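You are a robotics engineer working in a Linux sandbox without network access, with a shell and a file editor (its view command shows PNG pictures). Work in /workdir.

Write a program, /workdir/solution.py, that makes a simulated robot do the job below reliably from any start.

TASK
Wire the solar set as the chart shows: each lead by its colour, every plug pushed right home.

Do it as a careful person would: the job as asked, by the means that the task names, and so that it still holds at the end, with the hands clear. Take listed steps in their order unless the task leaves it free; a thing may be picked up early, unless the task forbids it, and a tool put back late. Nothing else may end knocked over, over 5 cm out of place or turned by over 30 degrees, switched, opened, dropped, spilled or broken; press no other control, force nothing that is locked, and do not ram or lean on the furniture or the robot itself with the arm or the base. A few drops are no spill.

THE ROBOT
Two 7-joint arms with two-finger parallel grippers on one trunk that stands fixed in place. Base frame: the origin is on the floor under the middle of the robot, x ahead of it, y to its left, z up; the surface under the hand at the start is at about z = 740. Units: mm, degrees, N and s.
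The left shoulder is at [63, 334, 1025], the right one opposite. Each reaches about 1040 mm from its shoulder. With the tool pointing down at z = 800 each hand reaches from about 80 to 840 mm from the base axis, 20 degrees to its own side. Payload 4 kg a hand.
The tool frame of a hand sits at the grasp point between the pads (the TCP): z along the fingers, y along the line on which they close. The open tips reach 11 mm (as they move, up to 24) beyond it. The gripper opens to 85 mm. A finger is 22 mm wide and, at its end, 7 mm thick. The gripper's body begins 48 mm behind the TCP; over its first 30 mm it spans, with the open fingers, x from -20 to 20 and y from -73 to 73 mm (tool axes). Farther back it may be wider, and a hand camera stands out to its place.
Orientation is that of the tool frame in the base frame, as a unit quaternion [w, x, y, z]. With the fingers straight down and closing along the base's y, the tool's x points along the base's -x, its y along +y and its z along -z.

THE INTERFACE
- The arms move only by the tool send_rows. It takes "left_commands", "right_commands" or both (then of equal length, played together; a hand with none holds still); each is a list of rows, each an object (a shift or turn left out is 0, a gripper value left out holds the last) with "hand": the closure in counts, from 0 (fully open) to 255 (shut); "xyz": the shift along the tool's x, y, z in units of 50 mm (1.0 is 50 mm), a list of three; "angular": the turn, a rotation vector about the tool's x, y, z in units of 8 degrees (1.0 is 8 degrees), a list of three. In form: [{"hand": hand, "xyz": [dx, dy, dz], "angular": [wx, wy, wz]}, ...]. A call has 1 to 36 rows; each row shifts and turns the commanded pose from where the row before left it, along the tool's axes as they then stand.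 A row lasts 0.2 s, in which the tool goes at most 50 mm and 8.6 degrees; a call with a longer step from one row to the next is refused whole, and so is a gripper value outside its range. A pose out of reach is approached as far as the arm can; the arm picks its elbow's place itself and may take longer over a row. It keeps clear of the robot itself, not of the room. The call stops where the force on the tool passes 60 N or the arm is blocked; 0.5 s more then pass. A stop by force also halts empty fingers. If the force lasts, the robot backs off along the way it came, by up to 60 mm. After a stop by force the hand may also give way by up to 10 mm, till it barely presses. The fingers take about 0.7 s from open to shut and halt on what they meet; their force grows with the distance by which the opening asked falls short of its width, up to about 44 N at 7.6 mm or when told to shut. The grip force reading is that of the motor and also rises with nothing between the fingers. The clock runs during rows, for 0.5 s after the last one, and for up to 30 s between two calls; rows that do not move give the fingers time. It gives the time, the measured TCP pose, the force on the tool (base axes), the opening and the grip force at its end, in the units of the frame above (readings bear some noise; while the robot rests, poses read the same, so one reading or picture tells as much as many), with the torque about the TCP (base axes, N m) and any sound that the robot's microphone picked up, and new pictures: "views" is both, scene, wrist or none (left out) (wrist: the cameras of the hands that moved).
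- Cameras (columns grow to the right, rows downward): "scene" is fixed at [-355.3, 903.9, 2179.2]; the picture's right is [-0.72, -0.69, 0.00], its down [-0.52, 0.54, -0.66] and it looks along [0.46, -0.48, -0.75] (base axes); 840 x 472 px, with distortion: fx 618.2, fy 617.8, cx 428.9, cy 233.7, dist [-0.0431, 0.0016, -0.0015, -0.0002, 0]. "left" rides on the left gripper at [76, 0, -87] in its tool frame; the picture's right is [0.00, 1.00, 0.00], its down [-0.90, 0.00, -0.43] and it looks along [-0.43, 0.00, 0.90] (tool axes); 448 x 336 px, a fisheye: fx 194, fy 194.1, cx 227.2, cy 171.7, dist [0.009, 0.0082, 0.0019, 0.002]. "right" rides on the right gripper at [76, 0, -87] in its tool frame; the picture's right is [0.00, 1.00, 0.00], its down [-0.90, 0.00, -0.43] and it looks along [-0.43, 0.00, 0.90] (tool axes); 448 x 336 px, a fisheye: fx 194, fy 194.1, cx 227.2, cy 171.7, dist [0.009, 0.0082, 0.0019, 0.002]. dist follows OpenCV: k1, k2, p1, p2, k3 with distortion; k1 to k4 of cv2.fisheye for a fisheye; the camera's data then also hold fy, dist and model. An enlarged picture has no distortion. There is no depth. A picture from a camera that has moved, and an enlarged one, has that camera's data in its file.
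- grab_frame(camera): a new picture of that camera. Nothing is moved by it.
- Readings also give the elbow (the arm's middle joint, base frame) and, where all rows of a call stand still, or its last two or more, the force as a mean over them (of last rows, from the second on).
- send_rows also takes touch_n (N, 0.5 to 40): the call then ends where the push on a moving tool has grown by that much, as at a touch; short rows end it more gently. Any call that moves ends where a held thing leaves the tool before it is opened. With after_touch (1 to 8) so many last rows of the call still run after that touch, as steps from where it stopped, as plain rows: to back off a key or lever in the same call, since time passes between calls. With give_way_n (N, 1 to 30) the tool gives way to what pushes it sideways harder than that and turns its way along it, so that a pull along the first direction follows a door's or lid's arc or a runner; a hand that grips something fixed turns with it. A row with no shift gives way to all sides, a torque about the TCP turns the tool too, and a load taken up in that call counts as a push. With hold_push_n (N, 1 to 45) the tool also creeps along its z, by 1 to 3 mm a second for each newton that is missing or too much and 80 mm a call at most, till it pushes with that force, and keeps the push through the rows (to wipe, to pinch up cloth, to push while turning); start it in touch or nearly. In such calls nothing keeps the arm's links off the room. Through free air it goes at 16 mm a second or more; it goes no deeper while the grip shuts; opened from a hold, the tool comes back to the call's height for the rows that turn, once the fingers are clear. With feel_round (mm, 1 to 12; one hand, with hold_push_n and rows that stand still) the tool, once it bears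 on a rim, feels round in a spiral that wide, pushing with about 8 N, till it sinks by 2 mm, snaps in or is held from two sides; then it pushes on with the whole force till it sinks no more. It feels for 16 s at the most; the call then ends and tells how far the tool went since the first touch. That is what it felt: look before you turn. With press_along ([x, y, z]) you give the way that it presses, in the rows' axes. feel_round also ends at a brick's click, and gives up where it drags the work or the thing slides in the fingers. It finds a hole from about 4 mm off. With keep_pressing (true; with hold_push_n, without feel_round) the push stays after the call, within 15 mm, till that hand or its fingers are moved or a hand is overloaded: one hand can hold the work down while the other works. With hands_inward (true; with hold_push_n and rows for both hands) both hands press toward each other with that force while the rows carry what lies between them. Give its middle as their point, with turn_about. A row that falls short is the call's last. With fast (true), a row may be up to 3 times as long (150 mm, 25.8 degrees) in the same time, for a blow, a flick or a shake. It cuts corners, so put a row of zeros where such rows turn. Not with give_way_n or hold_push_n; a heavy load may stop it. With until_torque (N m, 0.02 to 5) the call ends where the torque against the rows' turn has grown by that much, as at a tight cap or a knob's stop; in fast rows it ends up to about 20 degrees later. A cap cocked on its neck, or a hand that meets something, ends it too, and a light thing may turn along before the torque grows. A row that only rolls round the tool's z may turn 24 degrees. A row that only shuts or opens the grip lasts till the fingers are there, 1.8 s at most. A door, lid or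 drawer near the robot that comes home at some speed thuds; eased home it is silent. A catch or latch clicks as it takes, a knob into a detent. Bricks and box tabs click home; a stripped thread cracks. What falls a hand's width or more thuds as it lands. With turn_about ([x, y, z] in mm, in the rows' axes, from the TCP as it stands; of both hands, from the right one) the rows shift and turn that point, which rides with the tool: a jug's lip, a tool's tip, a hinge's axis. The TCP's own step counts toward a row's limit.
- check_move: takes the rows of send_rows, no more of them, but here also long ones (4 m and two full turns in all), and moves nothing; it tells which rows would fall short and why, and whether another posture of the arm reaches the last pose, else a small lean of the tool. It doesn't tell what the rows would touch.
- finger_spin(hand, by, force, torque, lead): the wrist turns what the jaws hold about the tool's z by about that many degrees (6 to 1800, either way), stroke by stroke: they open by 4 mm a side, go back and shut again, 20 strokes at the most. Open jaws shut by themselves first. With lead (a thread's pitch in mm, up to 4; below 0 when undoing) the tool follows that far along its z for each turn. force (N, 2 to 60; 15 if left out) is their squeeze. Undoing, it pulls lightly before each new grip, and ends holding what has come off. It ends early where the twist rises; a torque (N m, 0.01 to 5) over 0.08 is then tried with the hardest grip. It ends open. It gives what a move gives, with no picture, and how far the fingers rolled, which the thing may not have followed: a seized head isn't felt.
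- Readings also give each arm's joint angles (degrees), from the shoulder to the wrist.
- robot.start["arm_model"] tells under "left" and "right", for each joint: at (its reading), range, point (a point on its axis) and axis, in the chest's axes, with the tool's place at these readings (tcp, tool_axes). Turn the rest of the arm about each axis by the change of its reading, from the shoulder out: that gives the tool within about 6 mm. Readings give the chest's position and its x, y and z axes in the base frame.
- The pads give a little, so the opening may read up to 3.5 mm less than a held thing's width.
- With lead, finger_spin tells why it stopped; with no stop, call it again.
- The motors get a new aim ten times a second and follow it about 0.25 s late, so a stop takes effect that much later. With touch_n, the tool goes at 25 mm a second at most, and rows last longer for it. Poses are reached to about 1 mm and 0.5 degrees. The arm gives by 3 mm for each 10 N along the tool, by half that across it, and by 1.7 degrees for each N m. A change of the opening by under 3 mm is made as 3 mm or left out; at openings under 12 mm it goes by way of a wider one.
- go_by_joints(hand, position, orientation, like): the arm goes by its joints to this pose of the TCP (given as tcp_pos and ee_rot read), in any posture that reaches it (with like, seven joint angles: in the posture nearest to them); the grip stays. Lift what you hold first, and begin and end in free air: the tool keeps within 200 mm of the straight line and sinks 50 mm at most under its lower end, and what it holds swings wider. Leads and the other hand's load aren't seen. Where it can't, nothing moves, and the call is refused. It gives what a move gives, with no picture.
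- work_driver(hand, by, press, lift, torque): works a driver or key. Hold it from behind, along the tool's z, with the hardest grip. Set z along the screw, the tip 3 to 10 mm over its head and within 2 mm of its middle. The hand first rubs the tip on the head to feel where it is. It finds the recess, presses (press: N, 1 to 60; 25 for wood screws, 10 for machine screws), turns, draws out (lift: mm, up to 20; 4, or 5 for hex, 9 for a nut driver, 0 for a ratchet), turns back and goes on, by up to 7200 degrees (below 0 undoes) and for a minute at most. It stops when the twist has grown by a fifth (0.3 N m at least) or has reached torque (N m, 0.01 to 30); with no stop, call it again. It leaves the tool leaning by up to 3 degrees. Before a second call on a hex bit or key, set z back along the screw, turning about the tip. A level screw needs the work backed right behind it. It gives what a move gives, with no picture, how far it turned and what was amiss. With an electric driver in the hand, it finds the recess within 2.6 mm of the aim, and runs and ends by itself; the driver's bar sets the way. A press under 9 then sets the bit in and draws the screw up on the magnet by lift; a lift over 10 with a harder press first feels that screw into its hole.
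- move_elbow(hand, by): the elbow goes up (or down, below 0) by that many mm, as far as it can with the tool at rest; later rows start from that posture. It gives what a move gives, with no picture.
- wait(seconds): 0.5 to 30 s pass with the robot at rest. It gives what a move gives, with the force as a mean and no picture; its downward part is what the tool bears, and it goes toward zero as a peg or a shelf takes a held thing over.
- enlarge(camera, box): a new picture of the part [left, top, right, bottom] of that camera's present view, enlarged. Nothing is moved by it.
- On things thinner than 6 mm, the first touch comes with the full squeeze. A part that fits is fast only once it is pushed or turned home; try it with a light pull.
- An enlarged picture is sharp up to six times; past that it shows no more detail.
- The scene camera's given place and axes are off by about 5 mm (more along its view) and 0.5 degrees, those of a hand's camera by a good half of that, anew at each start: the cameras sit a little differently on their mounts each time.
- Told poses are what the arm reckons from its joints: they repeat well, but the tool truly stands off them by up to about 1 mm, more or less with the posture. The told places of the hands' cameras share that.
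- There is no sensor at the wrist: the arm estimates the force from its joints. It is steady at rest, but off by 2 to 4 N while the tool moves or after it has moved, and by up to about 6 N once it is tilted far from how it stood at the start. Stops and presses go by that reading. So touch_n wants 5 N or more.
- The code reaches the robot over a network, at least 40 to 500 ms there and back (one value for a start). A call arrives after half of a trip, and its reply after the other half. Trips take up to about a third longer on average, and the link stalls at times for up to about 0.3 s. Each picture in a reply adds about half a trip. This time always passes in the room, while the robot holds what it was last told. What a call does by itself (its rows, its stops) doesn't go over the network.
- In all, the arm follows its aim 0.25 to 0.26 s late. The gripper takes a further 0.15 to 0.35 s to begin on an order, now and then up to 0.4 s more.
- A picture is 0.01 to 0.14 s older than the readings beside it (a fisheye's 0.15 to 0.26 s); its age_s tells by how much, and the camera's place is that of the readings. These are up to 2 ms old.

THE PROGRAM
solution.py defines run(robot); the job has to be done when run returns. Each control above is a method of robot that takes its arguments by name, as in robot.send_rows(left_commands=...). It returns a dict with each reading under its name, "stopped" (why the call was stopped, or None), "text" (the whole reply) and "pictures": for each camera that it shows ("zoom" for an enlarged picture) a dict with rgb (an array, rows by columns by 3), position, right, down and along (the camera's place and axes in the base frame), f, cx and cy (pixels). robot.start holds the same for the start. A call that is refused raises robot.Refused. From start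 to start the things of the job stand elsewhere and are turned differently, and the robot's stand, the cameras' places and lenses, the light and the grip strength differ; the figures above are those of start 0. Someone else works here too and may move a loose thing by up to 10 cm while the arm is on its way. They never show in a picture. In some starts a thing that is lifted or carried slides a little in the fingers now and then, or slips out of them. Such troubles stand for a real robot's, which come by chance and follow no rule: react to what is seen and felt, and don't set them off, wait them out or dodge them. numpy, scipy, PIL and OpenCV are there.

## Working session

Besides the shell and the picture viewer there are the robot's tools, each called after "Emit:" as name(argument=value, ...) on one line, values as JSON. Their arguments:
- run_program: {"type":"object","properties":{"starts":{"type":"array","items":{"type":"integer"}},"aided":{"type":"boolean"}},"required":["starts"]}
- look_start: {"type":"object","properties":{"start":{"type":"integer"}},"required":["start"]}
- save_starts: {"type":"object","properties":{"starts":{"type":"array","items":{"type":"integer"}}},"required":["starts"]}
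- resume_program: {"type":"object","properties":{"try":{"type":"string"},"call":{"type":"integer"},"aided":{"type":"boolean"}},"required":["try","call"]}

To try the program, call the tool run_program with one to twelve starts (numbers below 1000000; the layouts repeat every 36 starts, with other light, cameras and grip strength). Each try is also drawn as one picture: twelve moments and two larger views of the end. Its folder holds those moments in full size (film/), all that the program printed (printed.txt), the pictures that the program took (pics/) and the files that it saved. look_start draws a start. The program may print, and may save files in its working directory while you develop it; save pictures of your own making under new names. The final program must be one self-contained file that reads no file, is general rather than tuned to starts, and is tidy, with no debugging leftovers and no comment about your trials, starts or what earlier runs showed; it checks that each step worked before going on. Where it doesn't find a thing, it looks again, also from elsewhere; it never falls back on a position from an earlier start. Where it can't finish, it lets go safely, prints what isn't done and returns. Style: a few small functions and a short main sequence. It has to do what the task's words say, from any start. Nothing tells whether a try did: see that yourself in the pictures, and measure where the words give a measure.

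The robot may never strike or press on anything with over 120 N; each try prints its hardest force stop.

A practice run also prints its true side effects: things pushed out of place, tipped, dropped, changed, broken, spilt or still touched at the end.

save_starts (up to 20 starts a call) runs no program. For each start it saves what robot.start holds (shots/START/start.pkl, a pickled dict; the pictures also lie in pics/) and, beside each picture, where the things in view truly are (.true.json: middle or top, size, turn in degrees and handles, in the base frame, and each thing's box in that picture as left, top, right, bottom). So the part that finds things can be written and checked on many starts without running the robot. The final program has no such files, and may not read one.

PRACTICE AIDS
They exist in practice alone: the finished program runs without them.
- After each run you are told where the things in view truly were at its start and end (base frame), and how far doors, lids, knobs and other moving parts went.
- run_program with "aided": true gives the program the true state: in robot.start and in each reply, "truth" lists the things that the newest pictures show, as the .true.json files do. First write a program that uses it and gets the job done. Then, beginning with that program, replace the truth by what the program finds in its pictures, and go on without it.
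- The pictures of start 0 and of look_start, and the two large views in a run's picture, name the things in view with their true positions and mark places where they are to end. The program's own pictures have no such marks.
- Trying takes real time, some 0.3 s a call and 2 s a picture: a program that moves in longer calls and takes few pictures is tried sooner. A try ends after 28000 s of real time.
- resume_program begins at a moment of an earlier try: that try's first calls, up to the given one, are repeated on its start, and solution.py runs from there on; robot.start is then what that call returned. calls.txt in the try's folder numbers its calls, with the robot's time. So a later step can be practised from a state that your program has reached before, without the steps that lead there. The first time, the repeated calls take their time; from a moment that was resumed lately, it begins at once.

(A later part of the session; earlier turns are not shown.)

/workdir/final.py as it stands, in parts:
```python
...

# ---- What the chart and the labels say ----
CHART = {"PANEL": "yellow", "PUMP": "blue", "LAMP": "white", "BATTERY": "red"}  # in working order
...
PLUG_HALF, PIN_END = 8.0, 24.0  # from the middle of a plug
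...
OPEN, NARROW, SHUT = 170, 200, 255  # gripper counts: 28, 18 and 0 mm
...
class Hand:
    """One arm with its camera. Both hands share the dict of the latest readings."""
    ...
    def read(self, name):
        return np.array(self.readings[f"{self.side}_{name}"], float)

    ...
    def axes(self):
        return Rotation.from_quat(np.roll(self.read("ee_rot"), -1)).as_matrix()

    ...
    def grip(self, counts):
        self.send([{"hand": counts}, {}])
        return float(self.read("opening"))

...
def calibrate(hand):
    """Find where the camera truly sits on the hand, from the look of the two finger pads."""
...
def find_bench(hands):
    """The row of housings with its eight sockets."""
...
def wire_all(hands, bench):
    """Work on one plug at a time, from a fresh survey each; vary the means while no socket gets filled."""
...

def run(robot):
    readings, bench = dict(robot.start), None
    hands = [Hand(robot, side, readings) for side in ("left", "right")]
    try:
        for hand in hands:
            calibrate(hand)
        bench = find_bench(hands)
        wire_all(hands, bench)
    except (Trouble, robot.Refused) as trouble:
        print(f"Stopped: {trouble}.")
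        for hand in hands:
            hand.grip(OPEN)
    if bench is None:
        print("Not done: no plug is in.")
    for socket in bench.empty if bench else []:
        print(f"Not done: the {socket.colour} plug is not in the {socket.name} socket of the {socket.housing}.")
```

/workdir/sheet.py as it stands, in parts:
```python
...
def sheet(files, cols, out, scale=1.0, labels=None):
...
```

```bash
cd /workdir && python - <<'P'
s=open('final.py').read()
a=s.index('def run(robot):')
s=s[:a]+'''def report(bench):
    if bench is None:
        print("Not done: no plug is in.")
        return
    for socket in bench.empty:
        print(f"Not done: the {socket.colour} plug is not in the {socket.name} socket of the {socket.housing}.")


def run(robot):
    readings, bench = dict(robot.start), None
    hands = [Hand(robot, side, readings) for side in ("left", "right")]
    try:
        for hand in hands:
            calibrate(hand)
        bench = find_bench(hands)
        wire_all(hands, bench)
    except (Trouble, robot.Refused) as trouble:
        print(f"Stopped: {trouble}.")
        for hand in hands:
            hand.grip(OPEN)
    report(bench)
'''
s=s.replace("# ---- What the chart and the labels say ----","# ---- What the chart and the labels say (fixed here, not read from the pictures) ----")
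open('final.py','w').write(s)
P
cp final.py solution.py; python -c "import solution; solution.report(None)"; grep -nE "note|truth|open\(|pickle|start [0-9]|trial" solution.py; md5sum solution.py; wc -l solution.py; grep -n "#" solution.py; sed -n '/^def calibrate/,/^def park/p;/^def sockets_from/,/^# ---- Finding the plugs/p;/^def is_free/,/^# ---- Picking/p;/^def lower/,/^def pick(/p;/^def aim/,$p' solution.py
```

```text
Not done: no plug is in.
36e2c8330b580bdf0c3c987ef0b8bc4a  solution.py
923 solution.py
12:# ---- What the chart and the labels say (fixed here, not read from the pictures) ----
13:CHART = {"PANEL": "yellow", "PUMP": "blue", "LAMP": "white", "BATTERY": "red"}  # in working order
14:PORTS = ("BATTERY", "PANEL", "PUMP", "LAMP")  # on the controller, from left to right
15:DEVICES = ("BATTERY", "PUMP", "PANEL", "LAMP")  # the red housing, the blue one, the pale ones from left to right
17:# ---- Sizes (mm) ----
21:            "PUMP": [(0, 60, 155)], "CONTROLLER": [(0, 30, 76)]}  # about a socket: front, half width, height
22:PLUG_HALF, PIN_END = 8.0, 24.0  # from the middle of a plug
23:STATION = 5  # the step in which a cable is followed
24:LONG_HOLD = 130  # a plug that is farther from the fingers is dragged, not lifted
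25:CROSSING = 280  # how far a hand works on the other's side
26:FINGER_TIP = 24.0  # beyond the TCP
27:OPEN, NARROW, SHUT = 170, 200, 255  # gripper counts: 28, 18 and 0 mm
28:BODY_WIDTHS, CABLE_WIDTHS = (14, 16.25), (0.8, 5)  # openings that tell what the fingers hold
29:PITCH = 25.0  # the fingers lean forward, which keeps the hand clear of the housings
30:ELBOW_OUT = [-60, 35, -85, 105, 40, 70, 150]  # a posture that leaves the wrist room to turn
51:    filled: tuple = None  # by which hand, in which pose
60:    origin: np.ndarray  # the foot of the controller's front, at its middle
62:    views: list = field(default_factory=list)  # of the latest survey
63:    tried: list = field(default_factory=list)  # where the fingers have lately closed in vain
64:    idle: int = 0  # rounds since a socket was last filled; the means vary with it
71:# ---- Geometry ----
154:# ---- Pictures ----
206:        fringe = cv2.dilate(deep_blue, np.ones((5, 5)))  # blue things have pale edges
251:# ---- The hands ----
263:        self.table = None  # the table's colour to this camera
373:# ---- Finding the sockets ----
441:# ---- Finding the plugs ----
560:# ---- Picking up and setting down ----
738:# ---- Plugging in ----
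819:# ---- The job ----
def calibrate(hand):
    """Find where the camera truly sits on the hand, from the look of the two finger pads."""
    hand.grip(OPEN)
    view = hand.look(hand.place + hand.axes @ [10, 0, 5])
    seen, _, score = view.fit(pad_edges(), hand.place, hand.axes, (12, 12, 12))
    if score > 0.35:
        hand.mount = hand.mount - hand.axes.T @ (seen - hand.place)


def park(hand, origin):
def sockets_from(rings):
    """The eight sockets, if the rings that lie in one row are just those; else None."""
    face, rows = np.median([place[0] for place, _ in rings]), {"green": [], "red": [], "blue": [], "pale": []}
    for (x, y, _), colour in rings:
        if abs(x - face) < 7 and all(abs(y - other) > 20 for other in sum(rows.values(), [])):
            rows[colour].append(y)
    if [len(row) for row in rows.values()] != [4, 1, 1, 2]:
        return None
    ys = [y for row in rows.values() for y in sorted(row, reverse=True)]
    labels = [(name, "CONTROLLER") for name in PORTS] + [(name, name) for name in DEVICES]
    return [Socket(*label, np.array([face, y, SOCKET_Z])) for label, y in zip(labels, ys)]


def find_bench(hands):
    """The row of housings with its eight sockets."""
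    origin, rings = find_controller(hands), []
    for hand in hands:
        park(hand, origin)
    for attempt in range(3):
        rings += look_for_rings(hands, origin, attempt)
        sockets = sockets_from(rings) if rings else None
        if sockets:
            return Bench(np.array([sockets[0].place[0], *origin[1:]]), sockets)
    raise Trouble("not all sockets are in sight")


# ---- Finding the plugs ----
def is_free(view, plug):
    """Whether no other lead lies where the fingers go, or across the plug or the cable near it."""
    crowd = crowding(view, view.other_leads(plug.colour), plug.middle, plug.yaw, (-15, 12), (0.5, 22))
    under = [under for _, _, under in follow_lead(view, plug, 100)]
    return crowd < 0.03 and len(under) > 8 and not any(under)


def clear_spot(hand, bench, colour, near, least_x):
    """A bare place on the table about a point, within the hand's half and the middle."""
    others = [view.other_leads(colour) for view in bench.views]

    def cost(spot):
        view, image = min(zip(bench.views, others), key=lambda pair: abs(pair[0].position[1] - spot[1]))
        busy = crowding(view, image, spot, 0, (-36, 36, 2), (1, 36, 2))
        behind = crowding(view, image, spot, 0, (-90, -36, 2), (1, 16, 2))
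        return busy + behind / 5 + np.linalg.norm(spot - near) / 6000

    xs = np.arange(bench.origin[0] - 80, max(least_x, bench.origin[0] - 200), -10)
    spots = grid(xs if len(xs) else [bench.origin[0] - 80], near[1] + np.arange(-160, 161, 10), TABLE + PLUG_HALF)
    return min(spots.reshape(-1, 3), key=lambda spot: cost(spot) + (hand.sign * spot[1] < -150))


# ---- Picking up and setting down ----
def lower(hand, pose):
    """Come straight down to a pose at the table, or as far as the hand gets."""
    reply = hand.send(hand.rows([pose], 4, 8.0) + [{}], touch_n=10)
    if reply["stopped"]:
        hand.shift(2 * Z)
    return hand.place[2] - pose[0][2]


def close_on(hand, widths):
    width = hand.grip(SHUT)
    if not widths[0] < width < widths[1]:
        raise Trouble(f"the fingers closed to {width:.1f} mm")


def pick(hand, pose, counts, widths):
def aim(hand, socket, level):
    """The pose of the hand at which the pin's tip meets the socket, from a picture of both."""
    view, middle, axes, dip = held_plug(hand)
    if not -12 < dip < 22:
        raise Trouble(f"the {socket.colour} plug sits askew in the fingers")
    ring, _, score = view.fit(ring_edges(), socket.place, np.eye(3), (0, 8, 3), frame=np.eye(3))
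    if score > 0.55:
        socket.place[1] = ring[1]
    carry = level @ axes.T
    return socket.place + carry @ (hand.place - middle - PIN_END * axes[:, 0]), carry @ hand.axes


def push_home(hand, enough):
    """Push straight ahead till the plug snaps in or stands firm against enough newtons; then ease off."""
    start, rest, sent, snapped = hand.place, hand.read("ft_force"), 0, False
    while sent < 48:
        before, reply = hand.place, hand.shift(4 * X)
        sent, push = sent + 4, (rest - hand.read("ft_force"))[0]
        stalled = push > enough and hand.place[0] - before[0] < 0.6
        was_home, snapped = snapped, snapped or "snap" in reply["text"]
        if was_home or reply["stopped"] or push > 45 or (stalled and not snapped):
            break
    if not reply["stopped"]:
        hand.shift((hand.place[0] - start[0] - sent + 1) * X)
    return snapped


def plug_in(hand, socket, level):
    """Push the plug in the fingers into the socket before it; after a miss, aim a little aside."""
    before = hand.place, hand.axes
    for attempt, (side, up) in enumerate(((0, 0), (0, 2), (0, -2), (0, 0), (2, 0), (-2, 0))):
        place, axes = aim(hand, socket, level)
        place = place + level @ [0, side, up]
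        hand.move((place - 9 * X, axes), step=8)
        for gap in (6, 4):
            hand.shift(place - gap * X - hand.place)
        if push_home(hand, 20 if attempt < 3 else 45):
            socket.filled = hand, (hand.place, hand.axes)
            return
        hand.move((hand.place - 15 * X, hand.axes), before, step=5)
    raise Trouble(f"the {socket.colour} plug does not go in")


def press_again(socket, bench):
    """Take a seated plug once more and push it right home: a tug on its cable lets it creep out."""
    hand, (place, axes) = socket.filled
    try:
        hand.travel(np.array([bench.origin[0] - 150, place[1], TABLE + 260]), axes)
        hand.move((place - 3 * X - 60 * axes[:, 2], axes), (place - 3 * X - 25 * axes[:, 2], axes))
        hand.move((place - 3 * X, axes), step=5, touch_n=15)
        close_on(hand, (BODY_WIDTHS[0], 24))
        push_home(hand, 18)
    except Trouble as trouble:
        print(f"The {socket.colour} plug in the {socket.housing} could not be pressed again: {trouble}.")
    hand.grip(OPEN)
    let_go(hand, bench)


# ---- The job ----

def next_job(plugs, bench):
    """The next plug and its socket: lead by lead, and first the end that has farther to go."""
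    jobs = []
    for colour in CHART.values():
        empty = sorted((s for s in bench.empty if s.colour == colour), key=lambda s: s.housing == "CONTROLLER")
        ends = [plug for plug in plugs if plug.colour == colour]
        jobs += zip(sorted(ends, key=lambda plug: abs(plug.middle[1] - empty[0].place[1])), empty)
    if not jobs:
        raise Trouble("no loose plug is in sight")
    return jobs[bench.idle // 6 % len(jobs)]


def choose_hand(hands, plug, socket, bench, failed):
    """The nearer hand that can do the whole move, else the one nearer to the plug; after a failure, the other."""
    near = [hand for hand in hands if hand.sign * plug.middle[1] > -CROSSING]
    near = [hand for hand in near if hand is not failed] or near
    ranked = sorted(near, key=lambda hand: -hand.sign * (plug.middle[1] + socket.place[1]))
    able = (hand for hand in ranked if level_for(hand, plug, socket, bench) is not None)
    return next(able, max(near, key=lambda hand: hand.sign * plug.middle[1]))


def wire(hand, plug, socket, bench, level):
    """Take a plug to its socket and push it home, or else put it back."""
    bench.tried.append(plug.middle)
    pick_plug(hand, plug, bench)
    grasp, way = (hand.place, hand.axes), way_to(socket, plug, level)
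    carry(hand, grasp, *way)
    try:
        plug_in(hand, socket, level)
    except Trouble:
        if hand.read("opening") > BODY_WIDTHS[0]:
            hand.move((hand.place - 15 * X, hand.axes), *way[:1:-1], step=20)
            put_back(hand, grasp)
        raise


def work_on(hand, plug, socket, bench):
    """Put a plug into its socket if it lies free and in reach; else lay it where it does."""
    plug, view = look_closely(hand, plug, bench)
    level = level_for(hand, plug, socket, bench)
    untried = all(np.linalg.norm(plug.middle - place) > 25 for place in bench.tried)
    if level is not None and (bench.idle % 6 > 3 or untried and is_free(view, plug)):
        wire(hand, plug, socket, bench, level)
    else:
        across = np.clip(plug.middle[1], socket.place[1] - 200, socket.place[1] + 200)
        pull_out(hand, plug, view, bench, np.array([bench.origin[0] - 130, np.clip(across, -100, 100), TABLE]))
    hand.grip(OPEN)
    bench.tried.clear()


def check_sockets(hands, bench):
    """A socket whose hole shows has lost its plug."""
    for place, _ in look_for_rings(hands, bench.origin, 0):
        for socket in bench.sockets:
            if socket.filled and np.linalg.norm(place - socket.place) < 8:
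                socket.filled = None


def wire_all(hands, bench):
    """Work on one plug at a time, from a fresh survey each; vary the means while no socket gets filled."""
    failed = None
    for _ in range(50):
        hand, to_do = None, len(bench.empty)
        try:
            plug, socket = next_job(find_plugs(hands, bench), bench)
            hand = choose_hand(hands, plug, socket, bench, failed)
            work_on(hand, plug, socket, bench)
            failed = None
        except Trouble:
            failed = hand
        if hand:
            let_go(hand, bench)
        bench.idle = 0 if len(bench.empty) < to_do else bench.idle + 1
        if not bench.empty:
            for socket in bench.sockets:
                press_again(socket, bench)
        if failed or not bench.empty:
            check_sockets(hands, bench)
        if not bench.empty or bench.idle >= 18:
            return


def report(bench):
    if bench is None:
        print("Not done: no plug is in.")
        return
    for socket in bench.empty:
        print(f"Not done: the {socket.colour} plug is not in the {socket.name} socket of the {socket.housing}.")


def run(robot):
    readings, bench = dict(robot.start), None
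    hands = [Hand(robot, side, readings) for side in ("left", "right")]
    try:
        for hand in hands:
            calibrate(hand)
        bench = find_bench(hands)
        wire_all(hands, bench)
    except (Trouble, robot.Refused) as trouble:
        print(f"Stopped: {trouble}.")
        for hand in hands:
            hand.grip(OPEN)
    report(bench)
```

```bash
cd /workdir && python - <<'P'
s=open('final.py').read()
a='''    carry = level @ axes.T
    return socket.place + carry @ (hand.place - middle - PIN_END * axes[:, 0]), carry @ hand.axes
'''
b='''    swing = level @ axes.T
    return socket.place + swing @ (hand.place - middle - PIN_END * axes[:, 0]), swing @ hand.axes
'''
assert a in s
open('final.py','w').write(s.replace(a,b))
import numpy as np
rng=np.random.default_rng(7)
l=rng.permutation(36); n=l+36*rng.integers(30,27000,36)
for i in range(3): print(n[12*i:12*i+12].tolist(), l[12*i:12*i+12].tolist())
P
cp final.py solution.py; python -c "import solution"; md5sum solution.py
```

```text
[500976, 943156, 453717, 785992, 891594, 800597, 612010, 429648, 500232, 259615, 483502, 369410] [0, 28, 9, 4, 18, 29, 10, 24, 12, 19, 22, 14]
[241383, 965446, 12561, 95463, 187897, 941921, 673010, 857300, 195870, 701072, 359863, 475849] [3, 34, 33, 27, 13, 17, 26, 32, 30, 8, 7, 1]
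[4695, 600666, 806992, 645467, 151040, 519361, 260897, 937943, 855794, 181903, 496065, 913511] [15, 6, 16, 23, 20, 25, 5, 35, 2, 31, 21, 11]
82fcd592866c21ee80e0df1178e9a7b3  solution.py
```

Emit:
run_program(starts=[500976,943156,453717,785992,891594,800597,612010,429648,500232,259615,483502,369410])

```text
start 500976: the program ran to its end; ended at 1238 s after 671 calls; force stops 0; side effects: none; picture: runs/024_start500976/film.png
truly, at the start (base frame, mm): yellow lead middle [396.0, -65.0, 743.0]; yellow plug middle [416.0, 46.0, 748.0], turned -52.0 degrees; yellow plug middle [508.0, -73.0, 748.0], turned -52.0 degrees; red lead middle [460.0, -307.0, 743.0]; red plug middle [512.0, -207.0, 748.0], turned -70.0 degrees; red plug middle [565.0, -348.0, 748.0], turned -70.0 degrees; white lead middle [461.0, 454.0, 743.0]; white plug middle [521.0, 549.0, 748.0], turned -74.0 degrees; white plug middle [562.0, 405.0, 748.0], turned -74.0 degrees; blue lead middle [401.0, 140.0, 743.0]; blue plug middle [438.0, 191.0, 748.0], turned -57.0 degrees; blue plug middle [520.0, 65.0, 748.0], turned -57.0 degrees
truly, at the end (base frame, mm): yellow lead middle [510.0, 282.0, 754.0]; yellow plug middle [591.0, 460.0, 780.0], turned -90.0 degrees; yellow plug middle [591.0, 124.0, 780.0], turned -90.0 degrees; red lead middle [509.0, 228.0, 753.0]; red plug middle [591.0, 295.0, 780.0], turned -90.0 degrees; red plug middle [591.0, 172.0, 780.0], turned -90.0 degrees; white lead middle [514.0, -29.0, 752.0]; white plug middle [591.0, 28.0, 780.0], turned -90.0 degrees; white plug middle [591.0, -85.0, 780.0], turned -90.0 degrees; blue lead middle [525.0, -38.0, 752.0]; blue plug middle [591.0, 76.0, 780.0], turned -90.0 degrees; blue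 plug middle [591.0, -235.0, 780.0], turned -90.0 degrees

start 943156: the program ran to its end; ended at 1233 s after 651 calls; force stops 0; side effects: none; picture: runs/024_start943156/film.png
truly, at the start (base frame, mm): yellow lead middle [530.0, -135.0, 743.0]; yellow plug middle [619.0, -74.0, 748.0], turned -89.0 degrees; yellow plug middle [599.0, -214.0, 748.0], turned -101.0 degrees; red lead middle [560.0, -335.0, 743.0]; red plug middle [657.0, -277.0, 748.0], turned -101.0 degrees; red plug middle [628.0, -425.0, 748.0], turned -101.0 degrees; white lead middle [513.0, 282.0, 743.0]; white plug middle [615.0, 328.0, 748.0], turned -108.0 degrees; white plug middle [570.0, 185.0, 748.0], turned -108.0 degrees; blue lead middle [546.0, 35.0, 743.0]; blue plug middle [607.0, 129.0, 748.0], turned -74.0 degrees; blue plug middle [646.0, -14.0, 748.0], turned -77.0 degrees
truly, at the end (base frame, mm): yellow lead middle [607.0, 142.0, 752.0]; yellow plug middle [691.0, 310.0, 780.0], turned -90.0 degrees; yellow plug middle [691.0, -26.0, 780.0], turned -90.0 degrees; red lead middle [596.0, 66.0, 763.0]; red plug middle [691.0, 145.0, 780.0], turned -89.0 degrees; red plug middle [690.0, 22.0, 781.0], turned -90.0 degrees; white lead middle [614.0, -180.0, 753.0]; white plug middle [691.0, -122.0, 780.0], turned -90.0 degrees; white plug middle [691.0, -235.0, 780.0], turned -90.0 degrees; blue lead middle [611.0, -229.0, 754.0]; blue plug middle [691.0, -74.0, 780.0], turned -90.0 degrees; blue plug middle [691.0, -385.0, 780.0], turned -90.0 degrees

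start 453717: the program ran to its end; ended at 1132 s after 681 calls; force stops 0; side effects: none; picture: runs/024_start453717/film.png
truly, at the start (base frame, mm): yellow lead middle [492.0, -78.0, 743.0]; yellow plug middle [586.0, -17.0, 748.0], turned -99.0 degrees; yellow plug middle [562.0, -165.0, 748.0], turned -99.0 degrees; red lead middle [569.0, -261.0, 743.0]; red plug middle [630.0, -152.0, 748.0], turned -80.0 degrees; red plug middle [657.0, -299.0, 748.0], turned -79.0 degrees; white lead middle [596.0, 478.0, 743.0]; white plug middle [703.0, 511.0, 748.0], turned -115.0 degrees; white plug middle [640.0, 375.0, 748.0], turned -115.0 degrees; blue lead middle [551.0, 179.0, 743.0]; blue plug middle [593.0, 283.0, 748.0], turned -64.0 degrees; blue plug middle [660.0, 148.0, 748.0], turned -64.0 degrees
truly, at the end (base frame, mm): yellow lead middle [609.0, 239.0, 753.0]; yellow plug middle [691.0, 410.0, 780.0], turned -90.0 degrees; yellow plug middle [691.0, 74.0, 780.0], turned -90.0 degrees; red lead middle [613.0, 159.0, 753.0]; red plug middle [691.0, 245.0, 780.0], turned -90.0 degrees; red plug middle [691.0, 122.0, 780.0], turned -90.0 degrees; white lead middle [615.0, -73.0, 753.0]; white plug middle [691.0, -22.0, 780.0], turned -90.0 degrees; white plug middle [691.0, -135.0, 780.0], turned -90.0 degrees; blue lead middle [618.0, -107.0, 751.0]; blue plug middle [691.0, 26.0, 780.0], turned -90.0 degrees; blue plug middle [691.0, -285.0, 780.0], turned -90.0 degrees

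start 785992: the program ran to its end; ended at 1152 s after 611 calls; force stops 0; side effects: none; picture: runs/024_start785992/film.png
truly, at the start (base frame, mm): yellow lead middle [468.0, -41.0, 743.0]; yellow plug middle [576.0, -8.0, 748.0], turned -111.0 degrees; yellow plug middle [514.0, -144.0, 748.0], turned -114.0 degrees; red lead middle [482.0, -337.0, 743.0]; red plug middle [518.0, -230.0, 748.0], turned -61.0 degrees; red plug middle [591.0, -361.0, 748.0], turned -61.0 degrees; white lead middle [462.0, 304.0, 743.0]; white plug middle [499.0, 410.0, 748.0], turned -62.0 degrees; white plug middle [570.0, 277.0, 748.0], turned -62.0 degrees; blue lead middle [480.0, 85.0, 743.0]; blue plug middle [531.0, 183.0, 748.0], turned -69.0 degrees; blue plug middle [588.0, 44.0, 748.0], turned -66.0 degrees; wiring chart middle [876.0, 31.0, 873.0], turned -92.0 degrees
truly, at the end (base frame, mm): yellow lead middle [559.0, 191.0, 753.0]; yellow plug middle [641.0, 360.0, 780.0], turned -90.0 degrees; yellow plug middle [641.0, 24.0, 780.0], turned -90.0 degrees; red lead middle [561.0, 116.0, 752.0]; red plug middle [641.0, 195.0, 780.0], turned -90.0 degrees; red plug middle [641.0, 72.0, 780.0], turned -90.0 degrees; white lead middle [565.0, -127.0, 753.0]; white plug middle [641.0, -72.0, 780.0], turned -89.0 degrees; white plug middle [641.0, -185.0, 780.0], turned -90.0 degrees; blue lead middle [559.0, -173.0, 752.0]; blue plug middle [641.0, -24.0, 780.0], turned -90.0 degrees; blue plug middle [641.0, -335.0, 780.0], turned -90.0 degrees

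start 891594: the program ran to its end; ended at 1210 s after 639 calls; force stops 0; side effects: none; picture: runs/024_start891594/film.png
truly, at the start (base frame, mm): yellow lead middle [428.0, -78.0, 744.0]; yellow plug middle [490.0, 15.0, 748.0], turned -76.0 degrees; yellow plug middle [527.0, -131.0, 748.0], turned -76.0 degrees; red lead middle [486.0, -285.0, 743.0]; red plug middle [585.0, -232.0, 748.0], turned -104.0 degrees; red plug middle [549.0, -377.0, 748.0], turned -104.0 degrees; white lead middle [447.0, 254.0, 743.0]; white plug middle [492.0, 356.0, 748.0], turned -66.0 degrees; white plug middle [554.0, 220.0, 748.0], turned -66.0 degrees; blue lead middle [483.0, 25.0, 743.0]; blue plug middle [535.0, 125.0, 748.0], turned -69.0 degrees; blue plug middle [588.0, -15.0, 748.0], turned -69.0 degrees
truly, at the end (base frame, mm): yellow lead middle [561.0, 136.0, 751.0]; yellow plug middle [641.0, 310.0, 780.0], turned -90.0 degrees; yellow plug middle [641.0, -26.0, 780.0], turned -90.0 degrees; red lead middle [563.0, 78.0, 754.0]; red plug middle [641.0, 145.0, 780.0], turned -90.0 degrees; red plug middle [641.0, 22.0, 780.0], turned -90.0 degrees; white lead middle [565.0, -171.0, 752.0]; white plug middle [641.0, -122.0, 780.0], turned -90.0 degrees; white plug middle [641.0, -235.0, 780.0], turned -90.0 degrees; blue lead middle [564.0, -227.0, 753.0]; blue plug middle [641.0, -74.0, 780.0], turned -90.0 degrees; blue plug middle [641.0, -385.0, 780.0], turned -90.0 degrees

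start 800597: the program ran to its end; ended at 1074 s after 576 calls; force stops 0; side effects: none; picture: runs/024_start800597/film.png
truly, at the start (base frame, mm): yellow lead middle [520.0, -40.0, 743.0]; yellow plug middle [604.0, 35.0, 748.0], turned -90.0 degrees; yellow plug middle [603.0, -115.0, 748.0], turned -90.0 degrees; red lead middle [448.0, -287.0, 742.0]; red plug middle [475.0, -179.0, 748.0], turned -56.0 degrees; red plug middle [559.0, -303.0, 748.0], turned -56.0 degrees; white lead middle [512.0, 386.0, 743.0]; white plug middle [583.0, 473.0, 748.0], turned -81.0 degrees; white plug middle [606.0, 324.0, 748.0], turned -81.0 degrees; blue lead middle [530.0, 189.0, 743.0]; blue plug middle [597.0, 279.0, 748.0], turned -78.0 degrees; blue plug middle [627.0, 132.0, 748.0], turned -78.0 degrees
truly, at the end (base frame, mm): yellow lead middle [612.0, 239.0, 753.0]; yellow plug middle [691.0, 410.0, 780.0], turned -90.0 degrees; yellow plug middle [691.0, 74.0, 780.0], turned -90.0 degrees; red lead middle [608.0, 178.0, 752.0]; red plug middle [691.0, 245.0, 780.0], turned -90.0 degrees; red plug middle [691.0, 122.0, 780.0], turned -90.0 degrees; white lead middle [610.0, -69.0, 752.0]; white plug middle [691.0, -22.0, 780.0], turned -90.0 degrees; white plug middle [691.0, -135.0, 780.0], turned -90.0 degrees; blue lead middle [616.0, -129.0, 753.0]; blue plug middle [691.0, 26.0, 780.0], turned -90.0 degrees; blue plug middle [691.0, -285.0, 780.0], turned -90.0 degrees

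start 612010: the program ran to its end; ended at 1141 s after 679 calls; force stops 0; side effects: none; picture: runs/024_start612010/film.png
truly, at the start (base frame, mm): yellow lead middle [449.0, -22.0, 743.0]; yellow plug middle [556.0, 6.0, 748.0], turned -118.0 degrees; yellow plug middle [487.0, -127.0, 748.0], turned -118.0 degrees; red lead middle [550.0, -396.0, 743.0]; red plug middle [577.0, -287.0, 748.0], turned -56.0 degrees; red plug middle [661.0, -412.0, 748.0], turned -56.0 degrees; white lead middle [488.0, 379.0, 743.0]; white plug middle [587.0, 432.0, 748.0], turned -104.0 degrees; white plug middle [550.0, 286.0, 748.0], turned -104.0 degrees; blue lead middle [442.0, 138.0, 743.0]; blue plug middle [510.0, 225.0, 748.0], turned -78.0 degrees; blue plug middle [538.0, 77.0, 748.0], turned -86.0 degrees
truly, at the end (base frame, mm): yellow lead middle [559.0, 243.0, 753.0]; yellow plug middle [641.0, 410.0, 780.0], turned -90.0 degrees; yellow plug middle [641.0, 74.0, 780.0], turned -91.0 degrees; red lead middle [558.0, 179.0, 752.0]; red plug middle [641.0, 245.0, 780.0], turned -90.0 degrees; red plug middle [641.0, 122.0, 780.0], turned -90.0 degrees; white lead middle [563.0, -72.0, 754.0]; white plug middle [641.0, -22.0, 780.0], turned -90.0 degrees; white plug middle [641.0, -135.0, 780.0], turned -90.0 degrees; blue lead middle [558.0, -123.0, 751.0]; blue plug middle [641.0, 26.0, 780.0], turned -90.0 degrees; blue plug middle [641.0, -285.0, 780.0], turned -90.0 degrees

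start 429648: the program ran to its end; ended at 881 s after 505 calls; force stops 0; side effects: none; picture: runs/024_start429648/film.png
truly, at the start (base frame, mm): yellow lead middle [567.0, -221.0, 743.0]; yellow plug middle [648.0, -143.0, 748.0], turned -88.0 degrees; yellow plug middle [653.0, -293.0, 748.0], turned -88.0 degrees; red lead middle [464.0, -464.0, 743.0]; red plug middle [493.0, -355.0, 748.0], turned -57.0 degrees; red plug middle [575.0, -481.0, 748.0], turned -57.0 degrees; white lead middle [423.0, 235.0, 742.0]; white plug middle [515.0, 301.0, 748.0], turned -97.0 degrees; white plug middle [497.0, 152.0, 748.0], turned -97.0 degrees; blue lead middle [477.0, 15.0, 743.0]; blue plug middle [574.0, 72.0, 748.0], turned -102.0 degrees; blue plug middle [544.0, -75.0, 748.0], turned -102.0 degrees
truly, at the end (base frame, mm): yellow lead middle [612.0, 90.0, 753.0]; yellow plug middle [691.0, 260.0, 780.0], turned -90.0 degrees; yellow plug middle [691.0, -76.0, 780.0], turned -90.0 degrees; red lead middle [608.0, 28.0, 753.0]; red plug middle [691.0, 95.0, 780.0], turned -90.0 degrees; red plug middle [691.0, -28.0, 780.0], turned -90.0 degrees; white lead middle [597.0, -210.0, 763.0]; white plug middle [691.0, -172.0, 780.0], turned -89.0 degrees; white plug middle [691.0, -285.0, 780.0], turned -90.0 degrees; blue lead middle [619.0, -290.0, 752.0]; blue plug middle [691.0, -124.0, 780.0], turned -90.0 degrees; blue plug middle [691.0, -435.0, 780.0], turned -90.0 degrees

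start 500232: the program ran to its end; ended at 1294 s after 684 calls; force stops 0; side effects: none; picture: runs/024_start500232/film.png
truly, at the start (base frame, mm): yellow lead middle [368.0, -155.0, 743.0]; yellow plug middle [475.0, -122.0, 748.0], turned -115.0 degrees; yellow plug middle [412.0, -258.0, 748.0], turned -115.0 degrees; red lead middle [394.0, -314.0, 743.0]; red plug middle [501.0, -281.0, 748.0], turned -115.0 degrees; red plug middle [438.0, -417.0, 748.0], turned -115.0 degrees; white lead middle [414.0, 255.0, 743.0]; white plug middle [503.0, 323.0, 748.0], turned -95.0 degrees; white plug middle [491.0, 174.0, 748.0], turned -95.0 degrees; blue lead middle [342.0, 85.0, 743.0]; blue plug middle [423.0, 163.0, 748.0], turned -88.0 degrees; blue plug middle [427.0, 13.0, 748.0], turned -88.0 degrees
truly, at the end (base frame, mm): yellow lead middle [461.0, 137.0, 753.0]; yellow plug middle [541.0, 310.0, 780.0], turned -90.0 degrees; yellow plug middle [541.0, -26.0, 780.0], turned -90.0 degrees; red lead middle [459.0, 71.0, 753.0]; red plug middle [541.0, 145.0, 780.0], turned -90.0 degrees; red plug middle [541.0, 22.0, 780.0], turned -90.0 degrees; white lead middle [466.0, -176.0, 754.0]; white plug middle [541.0, -122.0, 780.0], turned -90.0 degrees; white plug middle [541.0, -235.0, 780.0], turned -90.0 degrees; blue lead middle [454.0, -223.0, 752.0]; blue plug middle [541.0, -74.0, 780.0], turned -90.0 degrees; blue plug middle [541.0, -385.0, 780.0], turned -90.0 degrees

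start 259615: the program ran to its end; ended at 1245 s after 725 calls; force stops 0; side effects: none; picture: runs/024_start259615/film.png
truly, at the start (base frame, mm): yellow lead middle [503.0, -92.0, 743.0]; yellow plug middle [609.0, -55.0, 748.0], turned -112.0 degrees; yellow plug middle [551.0, -194.0, 748.0], turned -112.0 degrees; red lead middle [474.0, -305.0, 743.0]; red plug middle [586.0, -293.0, 748.0], turned -126.0 degrees; red plug middle [497.0, -414.0, 748.0], turned -126.0 degrees; white lead middle [567.0, 261.0, 744.0]; white plug middle [665.0, 292.0, 748.0], turned -108.0 degrees; white plug middle [619.0, 149.0, 748.0], turned -108.0 degrees; blue lead middle [523.0, 169.0, 743.0]; blue plug middle [619.0, 227.0, 748.0], turned -100.0 degrees; blue plug middle [591.0, 80.0, 748.0], turned -100.0 degrees
truly, at the end (base frame, mm): yellow lead middle [607.0, 176.0, 751.0]; yellow plug middle [691.0, 360.0, 780.0], turned -90.0 degrees; yellow plug middle [691.0, 24.0, 780.0], turned -90.0 degrees; red lead middle [610.0, 130.0, 754.0]; red plug middle [691.0, 195.0, 780.0], turned -90.0 degrees; red plug middle [691.0, 72.0, 780.0], turned -90.0 degrees; white lead middle [610.0, -112.0, 755.0]; white plug middle [691.0, -72.0, 780.0], turned -90.0 degrees; white plug middle [691.0, -185.0, 780.0], turned -90.0 degrees; blue lead middle [620.0, -173.0, 751.0]; blue plug middle [691.0, -24.0, 780.0], turned -90.0 degrees; blue plug middle [691.0, -335.0, 780.0], turned -90.0 degrees

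start 483502: the program ran to its end; ended at 1016 s after 609 calls; force stops 0; side effects: none; picture: runs/024_start483502/film.png
truly, at the start (base frame, mm): yellow lead middle [462.0, -39.0, 743.0]; yellow plug middle [511.0, 61.0, 748.0], turned -68.0 degrees; yellow plug middle [568.0, -78.0, 748.0], turned -68.0 degrees; red lead middle [563.0, -316.0, 743.0]; red plug middle [636.0, -231.0, 748.0], turned -83.0 degrees; red plug middle [655.0, -379.0, 748.0], turned -83.0 degrees; white lead middle [494.0, 373.0, 743.0]; white plug middle [600.0, 410.0, 748.0], turned -113.0 degrees; white plug middle [542.0, 272.0, 748.0], turned -113.0 degrees; blue lead middle [491.0, 50.0, 744.0]; blue plug middle [506.0, 164.0, 748.0], turned -51.0 degrees; blue plug middle [606.0, 50.0, 748.0], turned -45.0 degrees
truly, at the end (base frame, mm): yellow lead middle [606.0, 239.0, 753.0]; yellow plug middle [691.0, 410.0, 780.0], turned -90.0 degrees; yellow plug middle [691.0, 74.0, 780.0], turned -90.0 degrees; red lead middle [612.0, 169.0, 753.0]; red plug middle [691.0, 245.0, 780.0], turned -90.0 degrees; red plug middle [691.0, 122.0, 780.0], turned -90.0 degrees; white lead middle [582.0, -56.0, 761.0]; white plug middle [691.0, -22.0, 780.0], turned -90.0 degrees; white plug middle [691.0, -135.0, 780.0], turned -90.0 degrees; blue lead middle [618.0, -129.0, 751.0]; blue plug middle [691.0, 26.0, 780.0], turned -90.0 degrees; blue plug middle [691.0, -285.0, 780.0], turned -90.0 degrees

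start 369410: the program ran to its end; ended at 1201 s after 683 calls; force stops 0; side effects: none; picture: runs/024_start369410/film.png
truly, at the start (base frame, mm): yellow lead middle [512.0, -73.0, 743.0]; yellow plug middle [573.0, 20.0, 748.0], turned -75.0 degrees; yellow plug middle [611.0, -125.0, 748.0], turned -75.0 degrees; red lead middle [551.0, -326.0, 743.0]; red plug middle [647.0, -268.0, 748.0], turned -101.0 degrees; red plug middle [618.0, -415.0, 748.0], turned -101.0 degrees; white lead middle [543.0, 410.0, 743.0]; white plug middle [621.0, 490.0, 748.0], turned -87.0 degrees; white plug middle [630.0, 340.0, 748.0], turned -87.0 degrees; blue lead middle [553.0, 107.0, 743.0]; blue plug middle [618.0, 199.0, 748.0], turned -77.0 degrees; blue plug middle [651.0, 52.0, 748.0], turned -77.0 degrees
truly, at the end (base frame, mm): yellow lead middle [616.0, 238.0, 750.0]; yellow plug middle [691.0, 410.0, 780.0], turned -90.0 degrees; yellow plug middle [691.0, 74.0, 780.0], turned -90.0 degrees; red lead middle [612.0, 179.0, 754.0]; red plug middle [691.0, 245.0, 780.0], turned -89.0 degrees; red plug middle [690.0, 122.0, 780.0], turned -90.0 degrees; white lead middle [597.0, -61.0, 763.0]; white plug middle [691.0, -22.0, 780.0], turned -90.0 degrees; white plug middle [691.0, -135.0, 780.0], turned -90.0 degrees; blue lead middle [614.0, -135.0, 752.0]; blue plug middle [691.0, 26.0, 780.0], turned -89.0 degrees; blue plug middle [691.0, -285.0, 780.0], turned -90.0 degrees
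```

```bash
cd /workdir; md5sum solution.py final.py; for r in runs/024_*; do echo "$r printed: $(wc -c < $r/printed.txt) bytes; stops: $(grep -ci 'stopped' $r/calls.txt) left-tool: $(grep -ci 'left the tool' $r/calls.txt) thud: $(grep -ci 'thud' $r/calls.txt)"; done; ls runs/024_start943156 runs/024_start943156/film; ls runs/024_start943156/pics | tail -12; tail -22 runs/024_start943156/calls.txt | cut -c1-220; cat sheet.py tmp/sheet.py 2>/dev/null
```

```text
82fcd592866c21ee80e0df1178e9a7b3  solution.py
82fcd592866c21ee80e0df1178e9a7b3  final.py
runs/024_start259615 printed: 0 bytes; stops: 0 left-tool: 0 thud: 0
runs/024_start369410 printed: 0 bytes; stops: 0 left-tool: 0 thud: 0
runs/024_start429648 printed: 0 bytes; stops: 0 left-tool: 0 thud: 0
runs/024_start453717 printed: 0 bytes; stops: 0 left-tool: 0 thud: 0
runs/024_start483502 printed: 0 bytes; stops: 0 left-tool: 0 thud: 0
runs/024_start500232 printed: 0 bytes; stops: 0 left-tool: 0 thud: 0
runs/024_start500976 printed: 0 bytes; stops: 0 left-tool: 0 thud: 0
runs/024_start612010 printed: 0 bytes; stops: 0 left-tool: 0 thud: 0
runs/024_start785992 printed: 0 bytes; stops: 0 left-tool: 0 thud: 0
runs/024_start800597 printed: 0 bytes; stops: 0 left-tool: 0 thud: 0
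runs/024_start891594 printed: 0 bytes; stops: 0 left-tool: 0 thud: 0
runs/024_start943156 printed: 0 bytes; stops: 0 left-tool: 0 thud: 0
runs/024_start943156:
calls.txt
film
film.png
pics
printed.txt
solution.py

runs/024_start943156/film:
00_0s.png
01_40s.png
02_101s.png
03_128s.png
04_190s.png
05_261s.png
06_383s.png
07_556s.png
08_777s.png
09_915s.png
10_1070s.png
11_1233s.png
565_zoom.json
565_zoom.png
567_zoom.json
567_zoom.png
694_zoom.json
694_zoom.png
697_zoom.json
697_zoom.png
701_zoom.json
701_zoom.png
704_zoom.json
704_zoom.png
630 1200.0 s send_rows
631 1201.6 s send_rows
632 1203.2 s send_rows
633 1205.2 s send_rows
634 1206.8 s send_rows
635 1208.0 s send_rows
636 1210.3 s send_rows
637 1213.3 s go_by_joints
638 1213.7 s check_move
639 1215.6 s send_rows
640 1215.9 s enlarge
641 1216.3 s check_move
642 1218.9 s send_rows
643 1219.2 s enlarge
644 1223.3 s go_by_joints
645 1223.7 s check_move
646 1225.6 s send_rows
647 1225.9 s enlarge
648 1226.3 s check_move
649 1228.9 s send_rows
650 1229.2 s enlarge
651 1233.0 s go_by_joints
import sys, cv2, numpy as np
def sheet(files, cols, out, scale=1.0, labels=None):
    ims=[cv2.imread(f) if isinstance(f,str) else f for f in files]
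    ims=[cv2.resize(i,None,fx=scale,fy=scale,interpolation=cv2.INTER_AREA if scale<1 else cv2.INTER_CUBIC) for i in ims]
    h=max(i.shape[0] for i in ims); w=max(i.shape[1] for i in ims)
    rows=(len(ims)+cols-1)//cols
    S=np.zeros((rows*h,cols*w,3),np.uint8)
    for k,i in enumerate(ims):
        i=i.copy()
        if labels: cv2.putText(i,str(labels[k]),(5,20),0,0.6,(0,255,0),2)
        S[k//cols*h:k//cols*h+i.shape[0],k%cols*w:k%cols*w+i.shape[1]]=i
    cv2.imwrite(out,S)
if __name__=='__main__':
    out=sys.argv[1]; cols=int(sys.argv[2]); sc=float(sys.argv[3]); fs=sys.argv[4:]
    sheet(fs,cols,out,sc,[f.split('/')[-1][:-4] for f in fs])
```

View /workdir/runs/024_start943156/film.png

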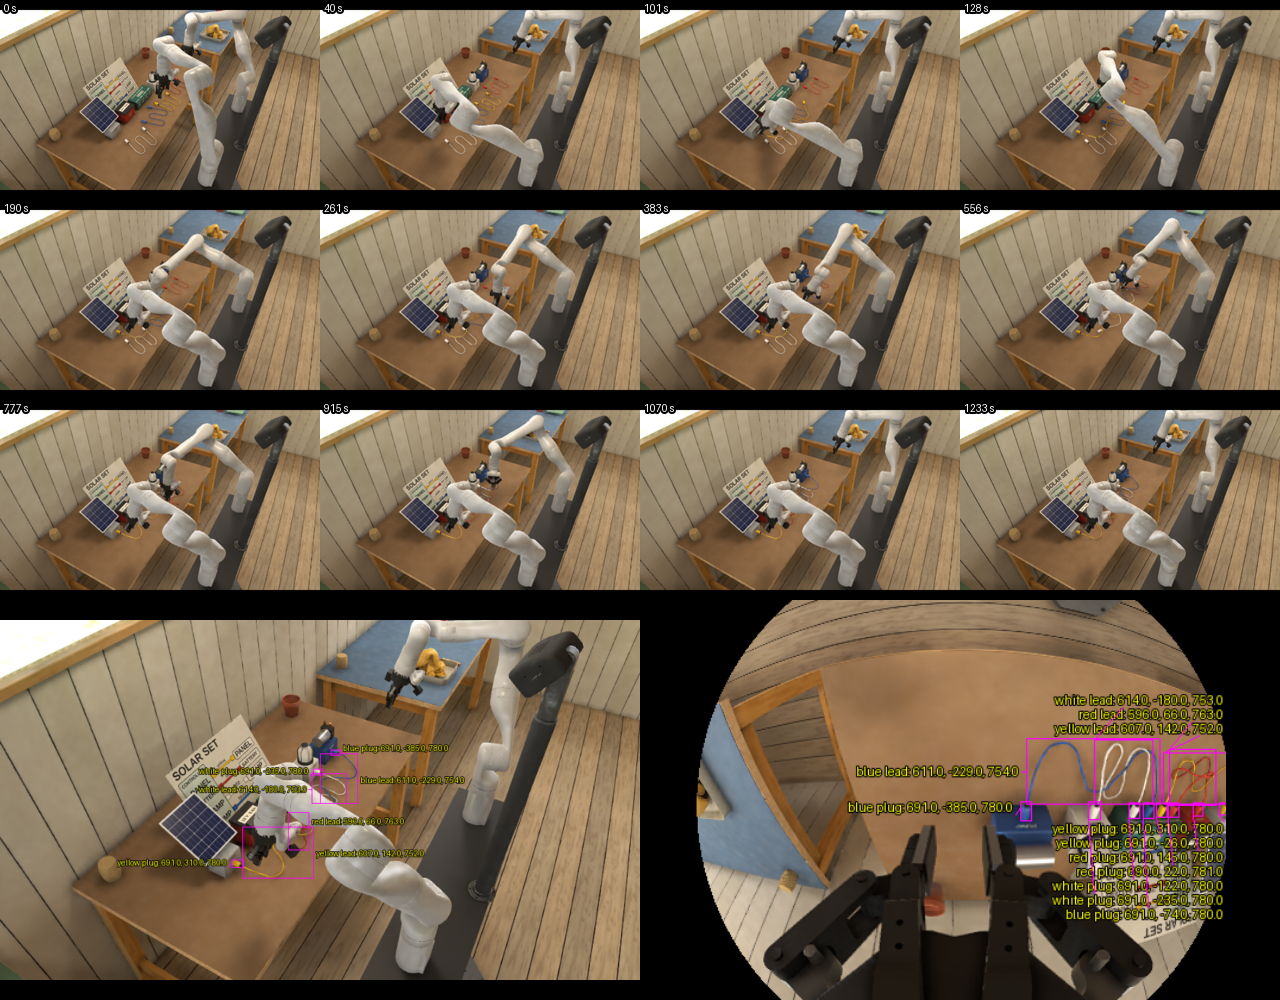

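```bash
cd /workdir && python - <<'P'
import glob,json,cv2,numpy as np
from sheet import sheet
runs=sorted(glob.glob('runs/024_*'))
def last(r): 
    f=sorted(glob.glob(r+'/pics/*_zoom.png'),key=lambda f:int(f.split('/')[-1].split('_')[0]))[-4:]
    return [f[2],f[3],f[1],f[0]]
print(cv2.imread(last(runs[0])[0]).shape)
for name,rs in (('a',runs[:6]),('b',runs[6:])):
    fs=[];ls=[]
    for r in rs:
        for f in last(r):
            i=cv2.imread(f); h=i.shape[0]; fs.append(i[int(h*.25):int(h*.75)]); ls.append(r.split('start')[1])
    sheet(fs,4,f'tmp/{name}.png',420/fs[0].shape[1],ls)
P
ls runs/024_start943156/pics | head -12; cat runs/024_start943156/pics/000_scene.json | head -c 600
```

```text
(448, 448, 3)
000_left.json
000_left.png
000_right.json
000_right.png
000_scene.json
000_scene.png
002_zoom.json
002_zoom.png
004_zoom.json
004_zoom.png
010_left.json
010_left.png
{"position": [-52.2, 1039.4, 2002.5], "right": [-0.8758, -0.4827, 0.0], "down": [-0.3307, 0.5999, -0.7285], "along": [0.3517, -0.638, -0.685], "f": 618.2, "cx": 428.9, "cy": 233.7, "fy": 617.8, "dist": [-0.0431, 0.0016, -0.0015, -0.0002, 0], "model": "radial", "age_s": 0.092}
```

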